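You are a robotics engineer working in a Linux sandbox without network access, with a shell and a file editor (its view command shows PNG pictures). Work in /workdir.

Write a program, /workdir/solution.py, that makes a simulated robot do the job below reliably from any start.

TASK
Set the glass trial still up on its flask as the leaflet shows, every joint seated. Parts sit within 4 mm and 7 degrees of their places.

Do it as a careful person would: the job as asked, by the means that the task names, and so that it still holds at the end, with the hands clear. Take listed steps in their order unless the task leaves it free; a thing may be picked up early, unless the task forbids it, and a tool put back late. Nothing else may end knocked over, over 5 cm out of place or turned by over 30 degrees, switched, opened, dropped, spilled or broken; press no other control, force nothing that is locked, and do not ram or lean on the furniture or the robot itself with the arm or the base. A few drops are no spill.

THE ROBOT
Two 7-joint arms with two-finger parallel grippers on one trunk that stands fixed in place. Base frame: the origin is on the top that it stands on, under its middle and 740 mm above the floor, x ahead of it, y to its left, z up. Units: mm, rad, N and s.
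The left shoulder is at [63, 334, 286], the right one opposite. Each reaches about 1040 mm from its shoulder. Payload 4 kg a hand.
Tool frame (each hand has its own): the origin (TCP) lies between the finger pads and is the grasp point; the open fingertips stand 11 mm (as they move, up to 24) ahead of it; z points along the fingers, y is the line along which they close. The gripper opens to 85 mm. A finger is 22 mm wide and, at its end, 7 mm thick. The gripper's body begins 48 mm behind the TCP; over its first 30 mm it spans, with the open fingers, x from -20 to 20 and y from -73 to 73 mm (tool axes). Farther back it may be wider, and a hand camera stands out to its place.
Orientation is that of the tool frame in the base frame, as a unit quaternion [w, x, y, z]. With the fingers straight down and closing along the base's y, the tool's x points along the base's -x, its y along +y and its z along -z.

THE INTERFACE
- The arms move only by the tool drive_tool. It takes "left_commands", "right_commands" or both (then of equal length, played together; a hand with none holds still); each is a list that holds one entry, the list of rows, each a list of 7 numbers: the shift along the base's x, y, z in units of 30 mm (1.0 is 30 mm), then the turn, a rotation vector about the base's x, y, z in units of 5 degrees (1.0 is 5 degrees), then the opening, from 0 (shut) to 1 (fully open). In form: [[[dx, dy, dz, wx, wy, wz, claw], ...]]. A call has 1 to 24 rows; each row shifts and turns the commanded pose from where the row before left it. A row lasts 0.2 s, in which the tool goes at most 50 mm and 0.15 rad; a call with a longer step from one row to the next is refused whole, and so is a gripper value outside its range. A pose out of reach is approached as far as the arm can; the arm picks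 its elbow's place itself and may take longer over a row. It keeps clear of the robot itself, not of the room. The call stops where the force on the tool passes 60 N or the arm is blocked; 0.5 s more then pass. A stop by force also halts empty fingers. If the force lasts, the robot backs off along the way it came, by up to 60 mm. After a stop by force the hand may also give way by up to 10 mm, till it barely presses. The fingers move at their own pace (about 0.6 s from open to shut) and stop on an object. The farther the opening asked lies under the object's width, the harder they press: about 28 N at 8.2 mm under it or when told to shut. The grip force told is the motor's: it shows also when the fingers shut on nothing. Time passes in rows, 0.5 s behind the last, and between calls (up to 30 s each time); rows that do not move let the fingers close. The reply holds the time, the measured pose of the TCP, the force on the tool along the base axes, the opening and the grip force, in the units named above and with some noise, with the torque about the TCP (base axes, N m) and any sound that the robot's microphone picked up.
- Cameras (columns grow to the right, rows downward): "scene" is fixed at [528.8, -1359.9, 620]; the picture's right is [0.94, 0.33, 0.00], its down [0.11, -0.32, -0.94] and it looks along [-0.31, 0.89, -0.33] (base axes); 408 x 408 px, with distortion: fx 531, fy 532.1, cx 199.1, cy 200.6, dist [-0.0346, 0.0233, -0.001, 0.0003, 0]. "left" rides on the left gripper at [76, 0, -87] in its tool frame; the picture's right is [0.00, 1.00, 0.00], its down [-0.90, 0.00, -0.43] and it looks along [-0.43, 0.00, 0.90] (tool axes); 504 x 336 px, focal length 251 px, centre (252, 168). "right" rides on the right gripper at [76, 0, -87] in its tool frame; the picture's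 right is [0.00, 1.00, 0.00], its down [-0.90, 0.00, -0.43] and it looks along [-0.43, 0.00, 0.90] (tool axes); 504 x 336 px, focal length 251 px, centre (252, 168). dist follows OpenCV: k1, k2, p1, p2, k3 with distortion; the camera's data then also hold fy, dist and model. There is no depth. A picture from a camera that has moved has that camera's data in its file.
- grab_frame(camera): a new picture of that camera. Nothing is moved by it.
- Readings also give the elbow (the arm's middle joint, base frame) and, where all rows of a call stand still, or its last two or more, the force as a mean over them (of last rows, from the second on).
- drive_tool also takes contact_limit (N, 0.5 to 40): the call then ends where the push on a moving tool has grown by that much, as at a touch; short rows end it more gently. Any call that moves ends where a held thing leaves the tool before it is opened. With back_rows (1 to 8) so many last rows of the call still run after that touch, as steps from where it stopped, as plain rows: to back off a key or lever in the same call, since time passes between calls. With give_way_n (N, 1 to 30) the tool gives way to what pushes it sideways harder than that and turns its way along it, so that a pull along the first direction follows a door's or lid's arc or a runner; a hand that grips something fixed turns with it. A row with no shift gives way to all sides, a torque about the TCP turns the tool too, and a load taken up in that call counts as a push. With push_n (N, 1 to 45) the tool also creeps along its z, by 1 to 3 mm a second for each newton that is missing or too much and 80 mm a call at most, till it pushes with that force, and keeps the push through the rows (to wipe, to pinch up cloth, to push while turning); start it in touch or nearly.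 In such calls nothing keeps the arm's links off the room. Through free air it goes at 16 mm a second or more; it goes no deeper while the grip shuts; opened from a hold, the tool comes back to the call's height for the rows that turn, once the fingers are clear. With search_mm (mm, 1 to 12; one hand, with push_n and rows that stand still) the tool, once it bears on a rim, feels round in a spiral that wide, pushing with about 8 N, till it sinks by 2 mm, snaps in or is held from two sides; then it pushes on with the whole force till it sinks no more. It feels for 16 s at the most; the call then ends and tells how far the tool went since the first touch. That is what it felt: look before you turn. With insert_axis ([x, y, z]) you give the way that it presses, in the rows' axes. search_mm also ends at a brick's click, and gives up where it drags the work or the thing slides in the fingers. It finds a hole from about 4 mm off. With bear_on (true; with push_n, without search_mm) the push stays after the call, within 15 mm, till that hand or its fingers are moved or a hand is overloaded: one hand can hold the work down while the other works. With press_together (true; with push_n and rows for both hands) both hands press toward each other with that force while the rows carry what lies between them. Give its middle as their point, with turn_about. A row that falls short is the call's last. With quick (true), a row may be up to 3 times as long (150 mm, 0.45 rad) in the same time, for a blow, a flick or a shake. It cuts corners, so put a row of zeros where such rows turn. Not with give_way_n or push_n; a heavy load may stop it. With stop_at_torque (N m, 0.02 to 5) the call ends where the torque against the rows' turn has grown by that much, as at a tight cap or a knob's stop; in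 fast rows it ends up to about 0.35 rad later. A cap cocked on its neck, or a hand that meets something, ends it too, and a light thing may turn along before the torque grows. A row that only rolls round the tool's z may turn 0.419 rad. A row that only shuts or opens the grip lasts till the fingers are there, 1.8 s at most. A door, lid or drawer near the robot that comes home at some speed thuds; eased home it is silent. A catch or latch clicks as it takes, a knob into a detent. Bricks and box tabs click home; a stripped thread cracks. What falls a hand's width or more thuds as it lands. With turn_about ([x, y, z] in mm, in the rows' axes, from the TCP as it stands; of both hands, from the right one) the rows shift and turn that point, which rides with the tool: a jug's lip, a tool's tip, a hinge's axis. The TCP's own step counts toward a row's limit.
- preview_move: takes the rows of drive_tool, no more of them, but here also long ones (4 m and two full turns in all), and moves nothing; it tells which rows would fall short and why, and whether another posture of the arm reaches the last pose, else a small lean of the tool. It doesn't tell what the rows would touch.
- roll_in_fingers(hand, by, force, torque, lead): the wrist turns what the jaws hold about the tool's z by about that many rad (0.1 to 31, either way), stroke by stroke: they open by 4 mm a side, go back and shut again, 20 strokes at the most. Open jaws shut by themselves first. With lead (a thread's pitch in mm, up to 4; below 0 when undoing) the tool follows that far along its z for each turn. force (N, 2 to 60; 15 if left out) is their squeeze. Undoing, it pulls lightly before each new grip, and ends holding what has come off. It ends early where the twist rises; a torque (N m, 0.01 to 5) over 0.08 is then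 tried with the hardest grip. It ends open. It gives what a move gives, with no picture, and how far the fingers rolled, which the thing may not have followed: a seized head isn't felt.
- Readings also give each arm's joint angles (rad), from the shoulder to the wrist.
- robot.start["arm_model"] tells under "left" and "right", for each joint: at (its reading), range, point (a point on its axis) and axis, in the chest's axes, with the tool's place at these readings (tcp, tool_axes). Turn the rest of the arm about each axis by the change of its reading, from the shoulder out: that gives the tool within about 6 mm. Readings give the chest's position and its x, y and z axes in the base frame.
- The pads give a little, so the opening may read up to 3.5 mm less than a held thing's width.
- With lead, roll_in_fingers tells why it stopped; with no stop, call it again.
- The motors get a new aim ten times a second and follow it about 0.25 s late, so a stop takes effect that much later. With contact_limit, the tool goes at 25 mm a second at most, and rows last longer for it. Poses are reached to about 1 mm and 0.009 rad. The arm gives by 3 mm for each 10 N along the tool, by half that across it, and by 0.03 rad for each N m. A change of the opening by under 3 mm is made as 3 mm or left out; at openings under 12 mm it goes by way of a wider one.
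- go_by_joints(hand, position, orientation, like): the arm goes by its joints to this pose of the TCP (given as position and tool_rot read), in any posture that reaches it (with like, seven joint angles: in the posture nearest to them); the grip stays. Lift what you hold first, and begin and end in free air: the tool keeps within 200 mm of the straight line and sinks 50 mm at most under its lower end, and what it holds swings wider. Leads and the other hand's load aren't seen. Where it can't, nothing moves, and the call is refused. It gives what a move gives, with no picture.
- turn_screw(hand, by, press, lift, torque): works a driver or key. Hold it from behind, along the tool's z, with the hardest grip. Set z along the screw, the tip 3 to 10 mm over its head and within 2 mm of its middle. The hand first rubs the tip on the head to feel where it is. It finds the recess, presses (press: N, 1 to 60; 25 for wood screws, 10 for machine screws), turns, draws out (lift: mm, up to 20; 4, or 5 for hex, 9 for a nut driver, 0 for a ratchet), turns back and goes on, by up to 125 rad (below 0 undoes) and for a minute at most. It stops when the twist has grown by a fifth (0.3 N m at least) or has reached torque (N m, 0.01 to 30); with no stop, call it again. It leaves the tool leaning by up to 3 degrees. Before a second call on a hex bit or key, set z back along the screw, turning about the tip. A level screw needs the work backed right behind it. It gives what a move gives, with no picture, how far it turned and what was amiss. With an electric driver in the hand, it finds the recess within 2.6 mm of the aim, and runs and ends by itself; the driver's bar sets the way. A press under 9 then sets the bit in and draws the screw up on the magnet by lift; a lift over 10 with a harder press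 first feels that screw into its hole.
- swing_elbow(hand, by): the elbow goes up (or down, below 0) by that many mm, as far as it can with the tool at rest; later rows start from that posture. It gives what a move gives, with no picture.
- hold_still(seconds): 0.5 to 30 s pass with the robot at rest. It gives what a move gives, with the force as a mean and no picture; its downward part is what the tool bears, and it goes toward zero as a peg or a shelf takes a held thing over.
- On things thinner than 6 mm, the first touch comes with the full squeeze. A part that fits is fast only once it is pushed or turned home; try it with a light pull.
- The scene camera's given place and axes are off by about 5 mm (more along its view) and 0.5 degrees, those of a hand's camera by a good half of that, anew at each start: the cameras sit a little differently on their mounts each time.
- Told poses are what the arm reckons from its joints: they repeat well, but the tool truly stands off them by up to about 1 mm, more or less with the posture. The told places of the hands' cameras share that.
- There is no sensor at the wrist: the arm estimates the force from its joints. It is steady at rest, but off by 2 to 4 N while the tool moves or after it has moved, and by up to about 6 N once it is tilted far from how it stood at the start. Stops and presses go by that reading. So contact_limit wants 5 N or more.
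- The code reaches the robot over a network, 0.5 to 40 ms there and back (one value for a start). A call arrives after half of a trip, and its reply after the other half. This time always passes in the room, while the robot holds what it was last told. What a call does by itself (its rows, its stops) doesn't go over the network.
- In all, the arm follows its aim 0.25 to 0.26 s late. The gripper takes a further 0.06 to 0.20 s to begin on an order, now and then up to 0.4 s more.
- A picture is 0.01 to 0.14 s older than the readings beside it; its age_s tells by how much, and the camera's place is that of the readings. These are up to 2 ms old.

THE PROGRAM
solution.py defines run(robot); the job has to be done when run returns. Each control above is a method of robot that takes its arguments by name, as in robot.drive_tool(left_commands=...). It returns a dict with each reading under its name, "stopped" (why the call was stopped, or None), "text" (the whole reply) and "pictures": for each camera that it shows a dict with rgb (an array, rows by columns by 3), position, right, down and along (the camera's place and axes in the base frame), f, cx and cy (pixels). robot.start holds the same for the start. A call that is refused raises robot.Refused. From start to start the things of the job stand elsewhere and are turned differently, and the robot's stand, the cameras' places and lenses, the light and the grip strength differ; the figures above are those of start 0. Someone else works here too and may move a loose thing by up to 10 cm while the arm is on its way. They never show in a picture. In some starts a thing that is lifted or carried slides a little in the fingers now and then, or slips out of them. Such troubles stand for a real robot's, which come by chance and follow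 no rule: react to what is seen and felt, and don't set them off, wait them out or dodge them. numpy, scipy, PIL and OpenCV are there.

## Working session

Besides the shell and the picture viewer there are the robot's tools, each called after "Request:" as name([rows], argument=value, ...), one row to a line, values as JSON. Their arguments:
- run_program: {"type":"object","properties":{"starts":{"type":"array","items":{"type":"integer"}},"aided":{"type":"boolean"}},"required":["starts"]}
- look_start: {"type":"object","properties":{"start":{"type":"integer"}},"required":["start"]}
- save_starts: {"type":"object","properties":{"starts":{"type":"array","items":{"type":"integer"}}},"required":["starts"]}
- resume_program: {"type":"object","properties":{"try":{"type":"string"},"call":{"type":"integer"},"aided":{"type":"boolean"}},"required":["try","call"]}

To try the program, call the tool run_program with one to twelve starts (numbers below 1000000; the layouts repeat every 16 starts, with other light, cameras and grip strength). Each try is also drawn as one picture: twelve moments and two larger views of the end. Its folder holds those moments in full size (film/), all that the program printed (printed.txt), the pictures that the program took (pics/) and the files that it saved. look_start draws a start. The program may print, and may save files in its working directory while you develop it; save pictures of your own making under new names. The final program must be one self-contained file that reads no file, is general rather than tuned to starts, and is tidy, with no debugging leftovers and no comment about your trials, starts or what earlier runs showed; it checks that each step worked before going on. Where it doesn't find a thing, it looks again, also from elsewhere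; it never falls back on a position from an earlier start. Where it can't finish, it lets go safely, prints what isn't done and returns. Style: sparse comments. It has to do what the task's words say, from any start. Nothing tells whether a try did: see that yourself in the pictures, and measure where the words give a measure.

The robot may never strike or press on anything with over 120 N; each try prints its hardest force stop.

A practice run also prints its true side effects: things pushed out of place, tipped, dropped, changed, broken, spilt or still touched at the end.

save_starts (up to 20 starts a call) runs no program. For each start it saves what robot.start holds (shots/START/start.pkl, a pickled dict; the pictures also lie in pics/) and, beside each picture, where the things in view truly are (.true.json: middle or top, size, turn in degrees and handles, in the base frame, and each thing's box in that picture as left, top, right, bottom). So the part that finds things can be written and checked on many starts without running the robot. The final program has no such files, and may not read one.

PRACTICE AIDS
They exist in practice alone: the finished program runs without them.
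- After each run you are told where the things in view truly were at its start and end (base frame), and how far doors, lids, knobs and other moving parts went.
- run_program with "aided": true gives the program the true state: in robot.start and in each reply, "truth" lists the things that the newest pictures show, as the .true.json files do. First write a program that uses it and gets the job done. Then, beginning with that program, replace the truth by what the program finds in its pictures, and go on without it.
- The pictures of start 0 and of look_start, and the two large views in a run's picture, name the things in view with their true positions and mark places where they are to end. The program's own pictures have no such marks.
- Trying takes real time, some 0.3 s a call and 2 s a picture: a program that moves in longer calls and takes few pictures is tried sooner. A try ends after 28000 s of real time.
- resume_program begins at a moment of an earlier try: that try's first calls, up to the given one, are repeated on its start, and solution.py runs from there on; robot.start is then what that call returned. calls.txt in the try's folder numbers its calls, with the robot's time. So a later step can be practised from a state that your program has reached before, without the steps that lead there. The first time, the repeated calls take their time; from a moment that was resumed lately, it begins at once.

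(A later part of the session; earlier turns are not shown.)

View /workdir/runs/038_start118/film.png

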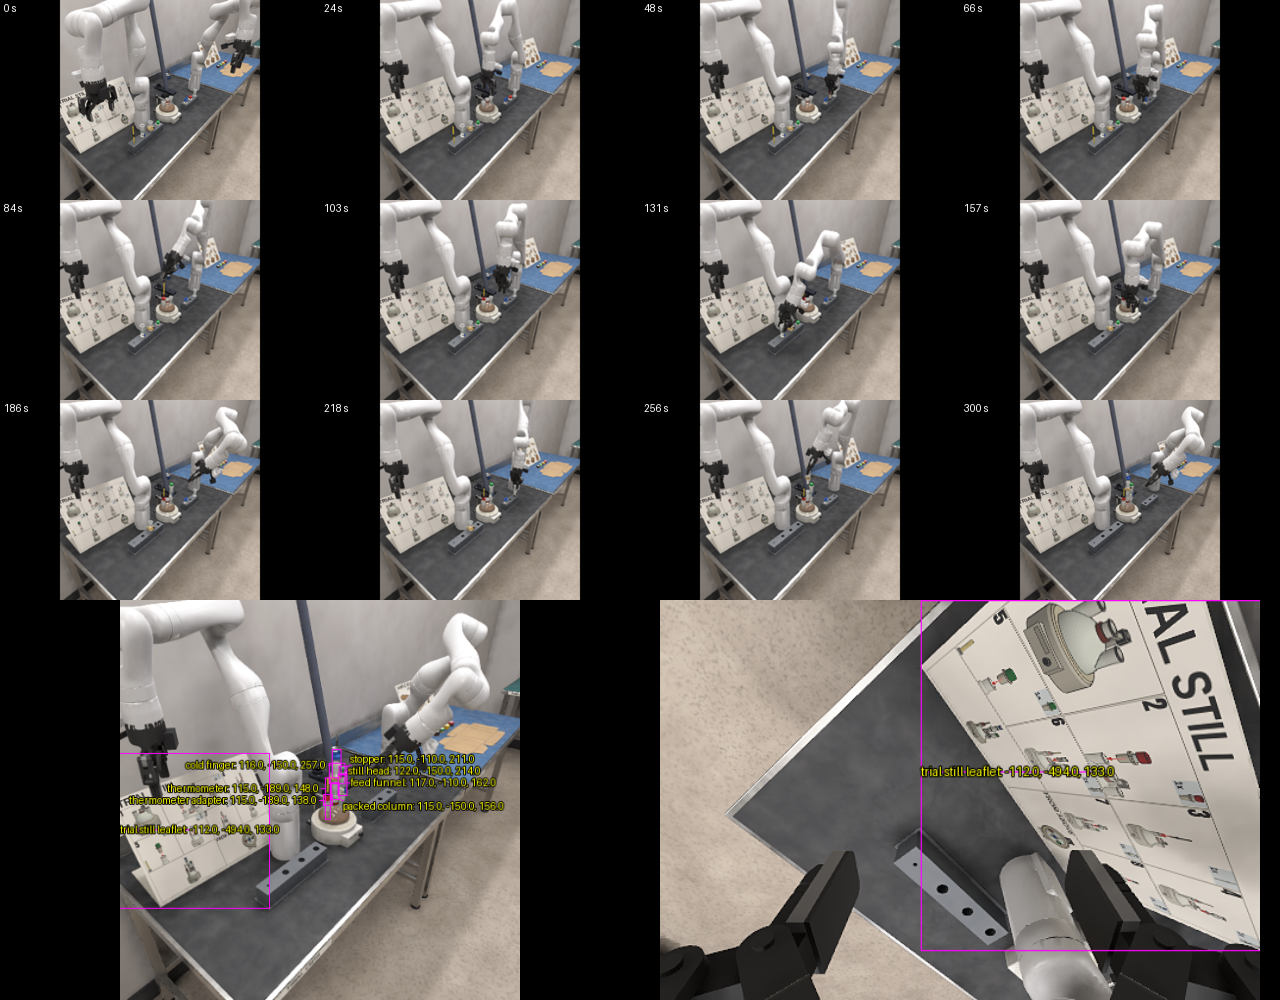

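Request:
run_program(starts=[120,121,122,123,124,125,126,127,128,129,130,131])

```text
start 120: the program ran to its end; ended at 253 s after 204 calls; force stops 0; side effects: none; picture: runs/039_start120/film.png
truly, at the start (base frame, mm): packed column middle [165.0, 137.0, 66.0], turned 90.0 degrees; still head middle [171.0, -371.0, 68.0], turned 90.0 degrees; cold finger middle [165.0, 5.0, 51.0], turned 90.0 degrees; thermometer adapter middle [165.0, 71.0, 52.0], turned 90.0 degrees; feed funnel middle [166.0, -437.0, 76.0], turned 90.0 degrees; stopper middle [165.0, -305.0, 49.0], turned 90.0 degrees
truly, at the end (base frame, mm): packed column middle [115.0, -150.0, 156.0], turned 90.0 degrees; still head middle [121.0, -150.0, 214.0], turned 90.0 degrees; cold finger middle [116.0, -150.0, 257.0], turned 91.0 degrees; thermometer adapter middle [115.0, -191.0, 138.0], turned 90.0 degrees; thermometer middle [115.0, -191.0, 148.0], turned 90.0 degrees; feed funnel middle [117.0, -110.0, 162.0], turned 92.0 degrees; stopper middle [115.0, -111.0, 211.0], turned 91.0 degrees; trial still leaflet middle [-164.0, -445.0, 133.0], turned 98.0 degrees
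The still is set up.

start 121: the program ran to its end; ended at 253 s after 202 calls; force stops 0; side effects: none; picture: runs/039_start121/film.png
truly, at the start (base frame, mm): packed column middle [165.0, 137.0, 66.0], turned 90.0 degrees; still head middle [171.0, -371.0, 68.0], turned 90.0 degrees; cold finger middle [165.0, 5.0, 51.0], turned 90.0 degrees; thermometer adapter middle [165.0, 71.0, 52.0], turned 90.0 degrees; thermometer middle [165.0, -502.0, 81.0], turned 90.0 degrees; feed funnel middle [166.0, -437.0, 76.0], turned 90.0 degrees; stopper middle [165.0, -305.0, 49.0], turned 90.0 degrees
truly, at the end (base frame, mm): packed column middle [115.0, -150.0, 156.0], turned 91.0 degrees; still head middle [121.0, -150.0, 214.0], turned 90.0 degrees; cold finger middle [115.0, -150.0, 257.0], turned 90.0 degrees; thermometer adapter middle [116.0, -190.0, 138.0], turned 90.0 degrees; thermometer middle [116.0, -191.0, 148.0], turned 90.0 degrees; feed funnel middle [117.0, -110.0, 162.0], turned 90.0 degrees; stopper middle [116.0, -110.0, 211.0], turned 90.0 degrees; trial still leaflet middle [-127.0, -409.0, 133.0], turned 89.0 degrees
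The still is set up.

start 122: the program ran to its end; ended at 245 s after 202 calls; force stops 0; side effects: none; picture: runs/039_start122/film.png
truly, at the start (base frame, mm): packed column middle [165.0, 137.0, 66.0], turned 90.0 degrees; still head middle [171.0, -371.0, 68.0], turned 90.0 degrees; cold finger middle [165.0, 5.0, 51.0], turned 90.0 degrees; thermometer adapter middle [165.0, 71.0, 52.0], turned 90.0 degrees; thermometer middle [165.0, -502.0, 81.0], turned 90.0 degrees; feed funnel middle [167.0, -437.0, 76.0], turned 90.0 degrees; stopper middle [165.0, -305.0, 49.0], turned 90.0 degrees
truly, at the end (base frame, mm): packed column middle [115.0, -150.0, 156.0], turned 90.0 degrees; still head middle [121.0, -150.0, 214.0], turned 90.0 degrees; cold finger middle [116.0, -150.0, 257.0], turned 90.0 degrees; thermometer adapter middle [115.0, -190.0, 138.0], turned 90.0 degrees; thermometer middle [115.0, -190.0, 148.0], turned 90.0 degrees; feed funnel middle [117.0, -110.0, 162.0], turned 91.0 degrees; stopper middle [115.0, -111.0, 211.0], turned 90.0 degrees; trial still leaflet middle [-168.0, -361.0, 133.0], turned 92.0 degrees
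The still is set up.

start 123: the program ran to its end; ended at 254 s after 202 calls; force stops 0; side effects: none; picture: runs/039_start123/film.png
truly, at the start (base frame, mm): packed column middle [165.0, 137.0, 66.0], turned 90.0 degrees; still head middle [171.0, -371.0, 68.0], turned 90.0 degrees; cold finger middle [165.0, 5.0, 51.0], turned 90.0 degrees; thermometer adapter middle [165.0, 71.0, 52.0], turned 90.0 degrees; thermometer middle [165.0, -502.0, 81.0], turned 90.0 degrees; feed funnel middle [166.0, -437.0, 76.0], turned 90.0 degrees; stopper middle [165.0, -305.0, 49.0], turned 90.0 degrees
truly, at the end (base frame, mm): packed column middle [115.0, -150.0, 156.0], turned 90.0 degrees; still head middle [121.0, -151.0, 214.0], turned 90.0 degrees; cold finger middle [116.0, -150.0, 257.0], turned 91.0 degrees; thermometer adapter middle [116.0, -189.0, 138.0], turned 90.0 degrees; thermometer middle [116.0, -189.0, 148.0], turned 90.0 degrees; feed funnel middle [117.0, -110.0, 162.0], turned 90.0 degrees; stopper middle [115.0, -110.0, 211.0], turned 90.0 degrees; trial still leaflet middle [-132.0, -433.0, 133.0], turned 91.0 degrees
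The still is set up.

start 124: the program ran to its end; ended at 269 s after 222 calls; force stops 0; side effects: none; picture: runs/039_start124/film.png
truly, at the start (base frame, mm): packed column middle [165.0, 137.0, 66.0], turned 90.0 degrees; still head middle [171.0, -371.0, 68.0], turned 90.0 degrees; cold finger middle [165.0, 5.0, 51.0], turned 90.0 degrees; thermometer adapter middle [165.0, 71.0, 52.0], turned 90.0 degrees; thermometer middle [165.0, -502.0, 81.0], turned 90.0 degrees; feed funnel middle [166.0, -437.0, 76.0], turned 90.0 degrees; stopper middle [165.0, -305.0, 49.0], turned 90.0 degrees
truly, at the end (base frame, mm): packed column middle [115.0, -150.0, 156.0], turned 90.0 degrees; still head middle [122.0, -150.0, 214.0], turned 90.0 degrees; cold finger middle [116.0, -150.0, 257.0], turned 90.0 degrees; thermometer adapter middle [116.0, -191.0, 138.0], turned 90.0 degrees; thermometer middle [116.0, -191.0, 148.0], turned 90.0 degrees; feed funnel middle [117.0, -110.0, 162.0], turned 90.0 degrees; stopper middle [115.0, -110.0, 211.0], turned 89.0 degrees; trial still leaflet middle [-155.0, -345.0, 133.0], turned 78.0 degrees
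thermometer: it is turned by -15 degrees
The still is set up.

start 125: the program ran to its end; ended at 245 s after 202 calls; force stops 0; side effects: none; picture: runs/039_start125/film.png
truly, at the start (base frame, mm): packed column middle [165.0, 137.0, 66.0], turned 90.0 degrees; still head middle [171.0, -371.0, 68.0], turned 90.0 degrees; cold finger middle [165.0, 5.0, 51.0], turned 90.0 degrees; thermometer adapter middle [165.0, 71.0, 52.0], turned 90.0 degrees; thermometer middle [165.0, -502.0, 81.0], turned 90.0 degrees; feed funnel middle [167.0, -437.0, 76.0], turned 90.0 degrees; stopper middle [165.0, -305.0, 49.0], turned 90.0 degrees
truly, at the end (base frame, mm): packed column middle [115.0, -150.0, 156.0], turned 90.0 degrees; still head middle [121.0, -150.0, 214.0], turned 90.0 degrees; cold finger middle [116.0, -150.0, 257.0], turned 90.0 degrees; thermometer adapter middle [116.0, -190.0, 138.0], turned 90.0 degrees; thermometer middle [116.0, -190.0, 148.0], turned 90.0 degrees; feed funnel middle [117.0, -110.0, 162.0], turned 90.0 degrees; stopper middle [115.0, -110.0, 211.0], turned 90.0 degrees; trial still leaflet middle [-182.0, -410.0, 133.0], turned 87.0 degrees
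The still is set up.

start 126: the program ran to its end; ended at 281 s after 226 calls; force stops 0; side effects: none; picture: runs/039_start126/film.png
truly, at the start (base frame, mm): packed column middle [165.0, 137.0, 66.0], turned 90.0 degrees; still head middle [171.0, -371.0, 68.0], turned 90.0 degrees; cold finger middle [165.0, 5.0, 51.0], turned 90.0 degrees; thermometer adapter middle [165.0, 71.0, 52.0], turned 90.0 degrees; thermometer middle [165.0, -502.0, 81.0], turned 90.0 degrees; feed funnel middle [166.0, -437.0, 76.0], turned 90.0 degrees; stopper middle [165.0, -305.0, 49.0], turned 90.0 degrees
truly, at the end (base frame, mm): packed column middle [115.0, -150.0, 156.0], turned 89.0 degrees; still head middle [121.0, -150.0, 214.0], turned 90.0 degrees; cold finger middle [115.0, -150.0, 257.0], turned 89.0 degrees; thermometer adapter middle [115.0, -191.0, 138.0], turned 90.0 degrees; thermometer middle [115.0, -191.0, 148.0], turned 92.0 degrees; feed funnel middle [116.0, -110.0, 162.0], turned 90.0 degrees; stopper middle [115.0, -110.0, 211.0], turned 90.0 degrees; trial still leaflet middle [-166.0, -432.0, 133.0], turned 85.0 degrees
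cold finger: it sits askew
The still is set up.

start 127: the program ran to its end; ended at 252 s after 202 calls; force stops 0; side effects: none; picture: runs/039_start127/film.png
truly, at the start (base frame, mm): packed column middle [165.0, 137.0, 66.0], turned 90.0 degrees; still head middle [171.0, -371.0, 68.0], turned 90.0 degrees; cold finger middle [165.0, 5.0, 51.0], turned 90.0 degrees; thermometer adapter middle [165.0, 71.0, 52.0], turned 90.0 degrees; thermometer middle [165.0, -502.0, 81.0], turned 90.0 degrees; feed funnel middle [167.0, -437.0, 76.0], turned 90.0 degrees; stopper middle [165.0, -305.0, 49.0], turned 90.0 degrees
truly, at the end (base frame, mm): packed column middle [115.0, -150.0, 156.0], turned 90.0 degrees; still head middle [121.0, -150.0, 214.0], turned 90.0 degrees; cold finger middle [115.0, -150.0, 257.0], turned 90.0 degrees; thermometer adapter middle [116.0, -191.0, 138.0], turned 90.0 degrees; thermometer middle [115.0, -191.0, 148.0], turned 90.0 degrees; feed funnel middle [117.0, -110.0, 162.0], turned 89.0 degrees; stopper middle [116.0, -110.0, 211.0], turned 90.0 degrees; trial still leaflet middle [-154.0, -407.0, 133.0], turned 90.0 degrees
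The still is set up.

start 128: the program ran to its end; ended at 260 s after 210 calls; force stops 0; side effects: none; picture: runs/039_start128/film.png
truly, at the start (base frame, mm): packed column middle [165.0, 137.0, 66.0], turned 90.0 degrees; still head middle [171.0, -371.0, 68.0], turned 90.0 degrees; cold finger middle [165.0, 5.0, 51.0], turned 90.0 degrees; thermometer adapter middle [165.0, 71.0, 52.0], turned 90.0 degrees; thermometer middle [165.0, -502.0, 81.0], turned 90.0 degrees; feed funnel middle [167.0, -437.0, 76.0], turned 90.0 degrees; stopper middle [165.0, -305.0, 49.0], turned 90.0 degrees
truly, at the end (base frame, mm): packed column middle [115.0, -150.0, 156.0], turned 90.0 degrees; still head middle [121.0, -150.0, 214.0], turned 90.0 degrees; cold finger middle [115.0, -150.0, 257.0], turned 91.0 degrees; thermometer adapter middle [115.0, -191.0, 138.0], turned 91.0 degrees; thermometer middle [115.0, -191.0, 148.0], turned 91.0 degrees; feed funnel middle [117.0, -110.0, 162.0], turned 90.0 degrees; stopper middle [115.0, -111.0, 211.0], turned 89.0 degrees; trial still leaflet middle [-173.0, -340.0, 133.0], turned 87.0 degrees
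thermometer adapter: it slid in the fingers
The still is set up.

start 129: the program ran to its end; ended at 270 s after 222 calls; force stops 0; side effects: none; picture: runs/039_start129/film.png
truly, at the start (base frame, mm): packed column middle [165.0, 137.0, 66.0], turned 90.0 degrees; still head middle [171.0, -371.0, 68.0], turned 90.0 degrees; cold finger middle [165.0, 5.0, 51.0], turned 90.0 degrees; thermometer adapter middle [165.0, 71.0, 52.0], turned 90.0 degrees; thermometer middle [165.0, -502.0, 81.0], turned 90.0 degrees; feed funnel middle [166.0, -437.0, 76.0], turned 90.0 degrees; stopper middle [165.0, -305.0, 49.0], turned 90.0 degrees
truly, at the end (base frame, mm): packed column middle [115.0, -150.0, 156.0], turned 90.0 degrees; still head middle [121.0, -151.0, 214.0], turned 90.0 degrees; cold finger middle [115.0, -150.0, 257.0], turned 91.0 degrees; thermometer adapter middle [114.0, -189.0, 138.0], turned 90.0 degrees; thermometer middle [114.0, -189.0, 148.0], turned 95.0 degrees; feed funnel middle [117.0, -110.0, 162.0], turned 91.0 degrees; stopper middle [115.0, -110.0, 211.0], turned 90.0 degrees; trial still leaflet middle [-160.0, -483.0, 133.0], turned 97.0 degrees
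thermometer: it is turned by -4 degrees
The still is set up.

start 130: the program ran to its end; ended at 259 s after 212 calls; force stops 0; side effects: none; picture: runs/039_start130/film.png
truly, at the start (base frame, mm): packed column middle [165.0, 137.0, 66.0], turned 90.0 degrees; still head middle [171.0, -371.0, 68.0], turned 90.0 degrees; cold finger middle [165.0, 5.0, 51.0], turned 90.0 degrees; thermometer adapter middle [165.0, 71.0, 52.0], turned 90.0 degrees; thermometer middle [165.0, -502.0, 81.0], turned 90.0 degrees; feed funnel middle [166.0, -437.0, 76.0], turned 90.0 degrees; stopper middle [165.0, -305.0, 49.0], turned 90.0 degrees
truly, at the end (base frame, mm): packed column middle [115.0, -150.0, 156.0], turned 90.0 degrees; still head middle [122.0, -150.0, 214.0], turned 90.0 degrees; cold finger middle [116.0, -150.0, 257.0], turned 90.0 degrees; thermometer adapter middle [116.0, -189.0, 138.0], turned 90.0 degrees; thermometer middle [116.0, -189.0, 148.0], turned 89.0 degrees; feed funnel middle [117.0, -110.0, 162.0], turned 92.0 degrees; stopper middle [115.0, -110.0, 211.0], turned 90.0 degrees; trial still leaflet middle [-162.0, -324.0, 133.0], turned 86.0 degrees
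thermometer adapter: it did not go home
The still is set up.

start 131: the program ran to its end; ended at 244 s after 203 calls; force stops 0; side effects: none; picture: runs/039_start131/film.png
truly, at the start (base frame, mm): packed column middle [165.0, 137.0, 66.0], turned 90.0 degrees; still head middle [171.0, -371.0, 68.0], turned 90.0 degrees; cold finger middle [165.0, 5.0, 51.0], turned 90.0 degrees; thermometer adapter middle [165.0, 71.0, 52.0], turned 90.0 degrees; thermometer middle [165.0, -502.0, 81.0], turned 90.0 degrees; feed funnel middle [167.0, -437.0, 76.0], turned 90.0 degrees; stopper middle [165.0, -305.0, 49.0], turned 90.0 degrees
truly, at the end (base frame, mm): packed column middle [115.0, -150.0, 156.0], turned 90.0 degrees; still head middle [122.0, -150.0, 214.0], turned 90.0 degrees; cold finger middle [116.0, -150.0, 257.0], turned 90.0 degrees; thermometer adapter middle [116.0, -191.0, 138.0], turned 90.0 degrees; thermometer middle [116.0, -191.0, 148.0], turned 89.0 degrees; feed funnel middle [117.0, -110.0, 162.0], turned 90.0 degrees; stopper middle [115.0, -110.0, 211.0], turned 90.0 degrees; trial still leaflet middle [-149.0, -338.0, 133.0], turned 102.0 degrees
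The still is set up.
```

View /workdir/runs/039_start131/film.png

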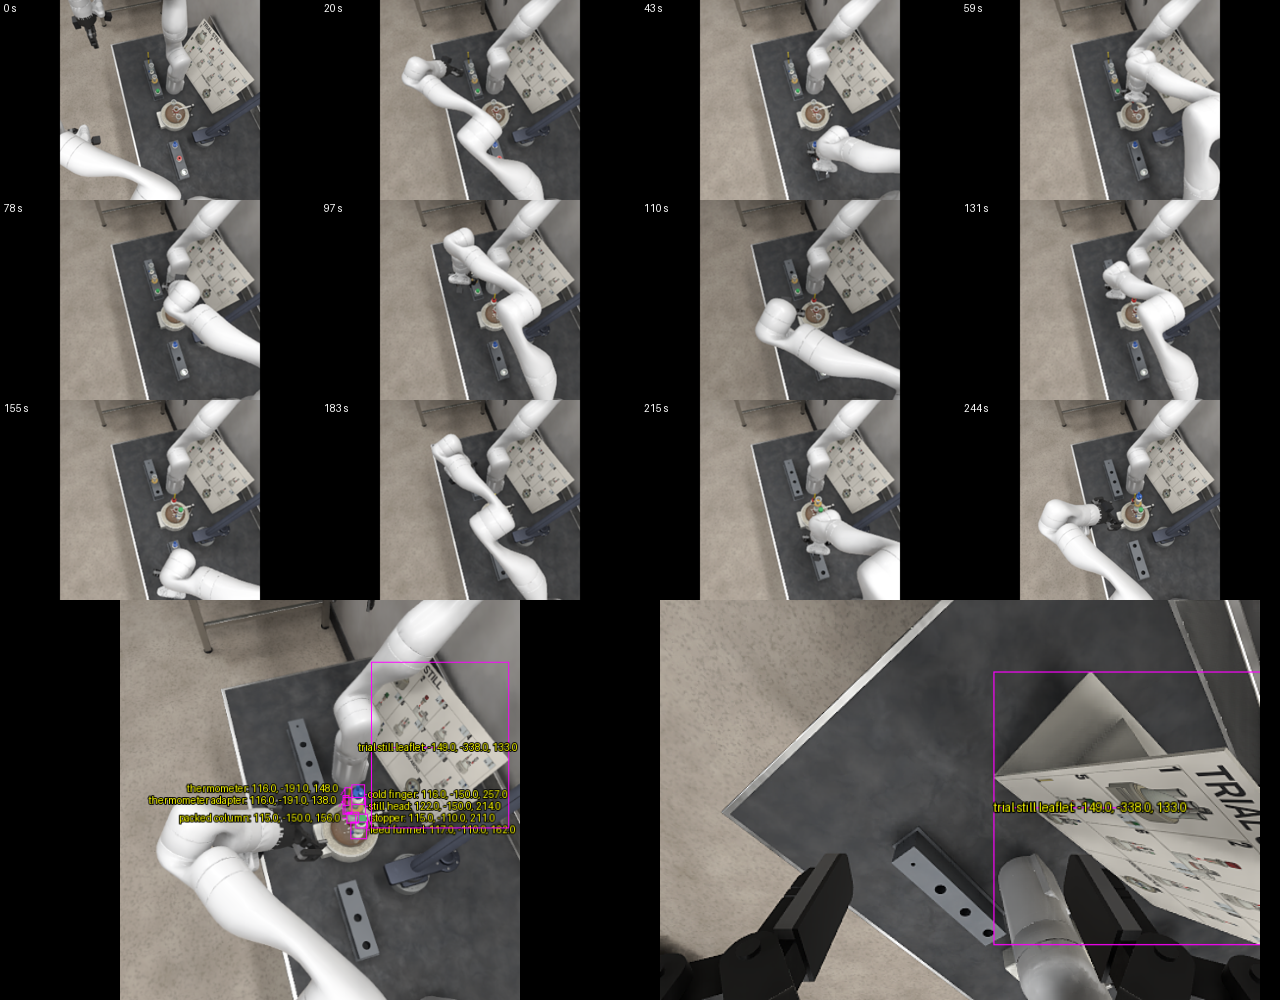

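```bash
cd /workdir; md5sum solution.py runs/038_start108/solution.py runs/039_start131/solution.py; grep -nE "open\(|truth|pickle|imwrite|\.save|start [0-9]" solution.py; echo "--- printed lines in the last 24 tries"; grep -H -v "The still is set up" runs/03[89]_start*/printed.txt | sed 's/runs\///;s/\/printed.txt//'
```

```text
bce85f08938d7eb145f74615c82bfe52  solution.py
bce85f08938d7eb145f74615c82bfe52  runs/038_start108/solution.py
bce85f08938d7eb145f74615c82bfe52  runs/039_start131/solution.py
--- printed lines in the last 24 tries
038_start111:stopper: it is turned by -12 degrees
038_start111:still head: it did not go home
038_start111:still head: it slid in the fingers
038_start111:still head: it slid in the fingers
038_start111:still head: it did not go home
038_start112:feed funnel: it slid in the fingers
038_start112:feed funnel: it slid in the fingers
038_start112:still head: it slid in the fingers
038_start114:feed funnel: it slid in the fingers
038_start115:still head: it slid in the fingers
038_start118:thermometer: it is turned by 11 degrees
038_start118:stopper: it is turned by 11 degrees
039_start124:thermometer: it is turned by -15 degrees
039_start126:cold finger: it sits askew
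039_start128:thermometer adapter: it slid in the fingers
039_start129:thermometer: it is turned by -4 degrees
039_start130:thermometer adapter: it did not go home
```

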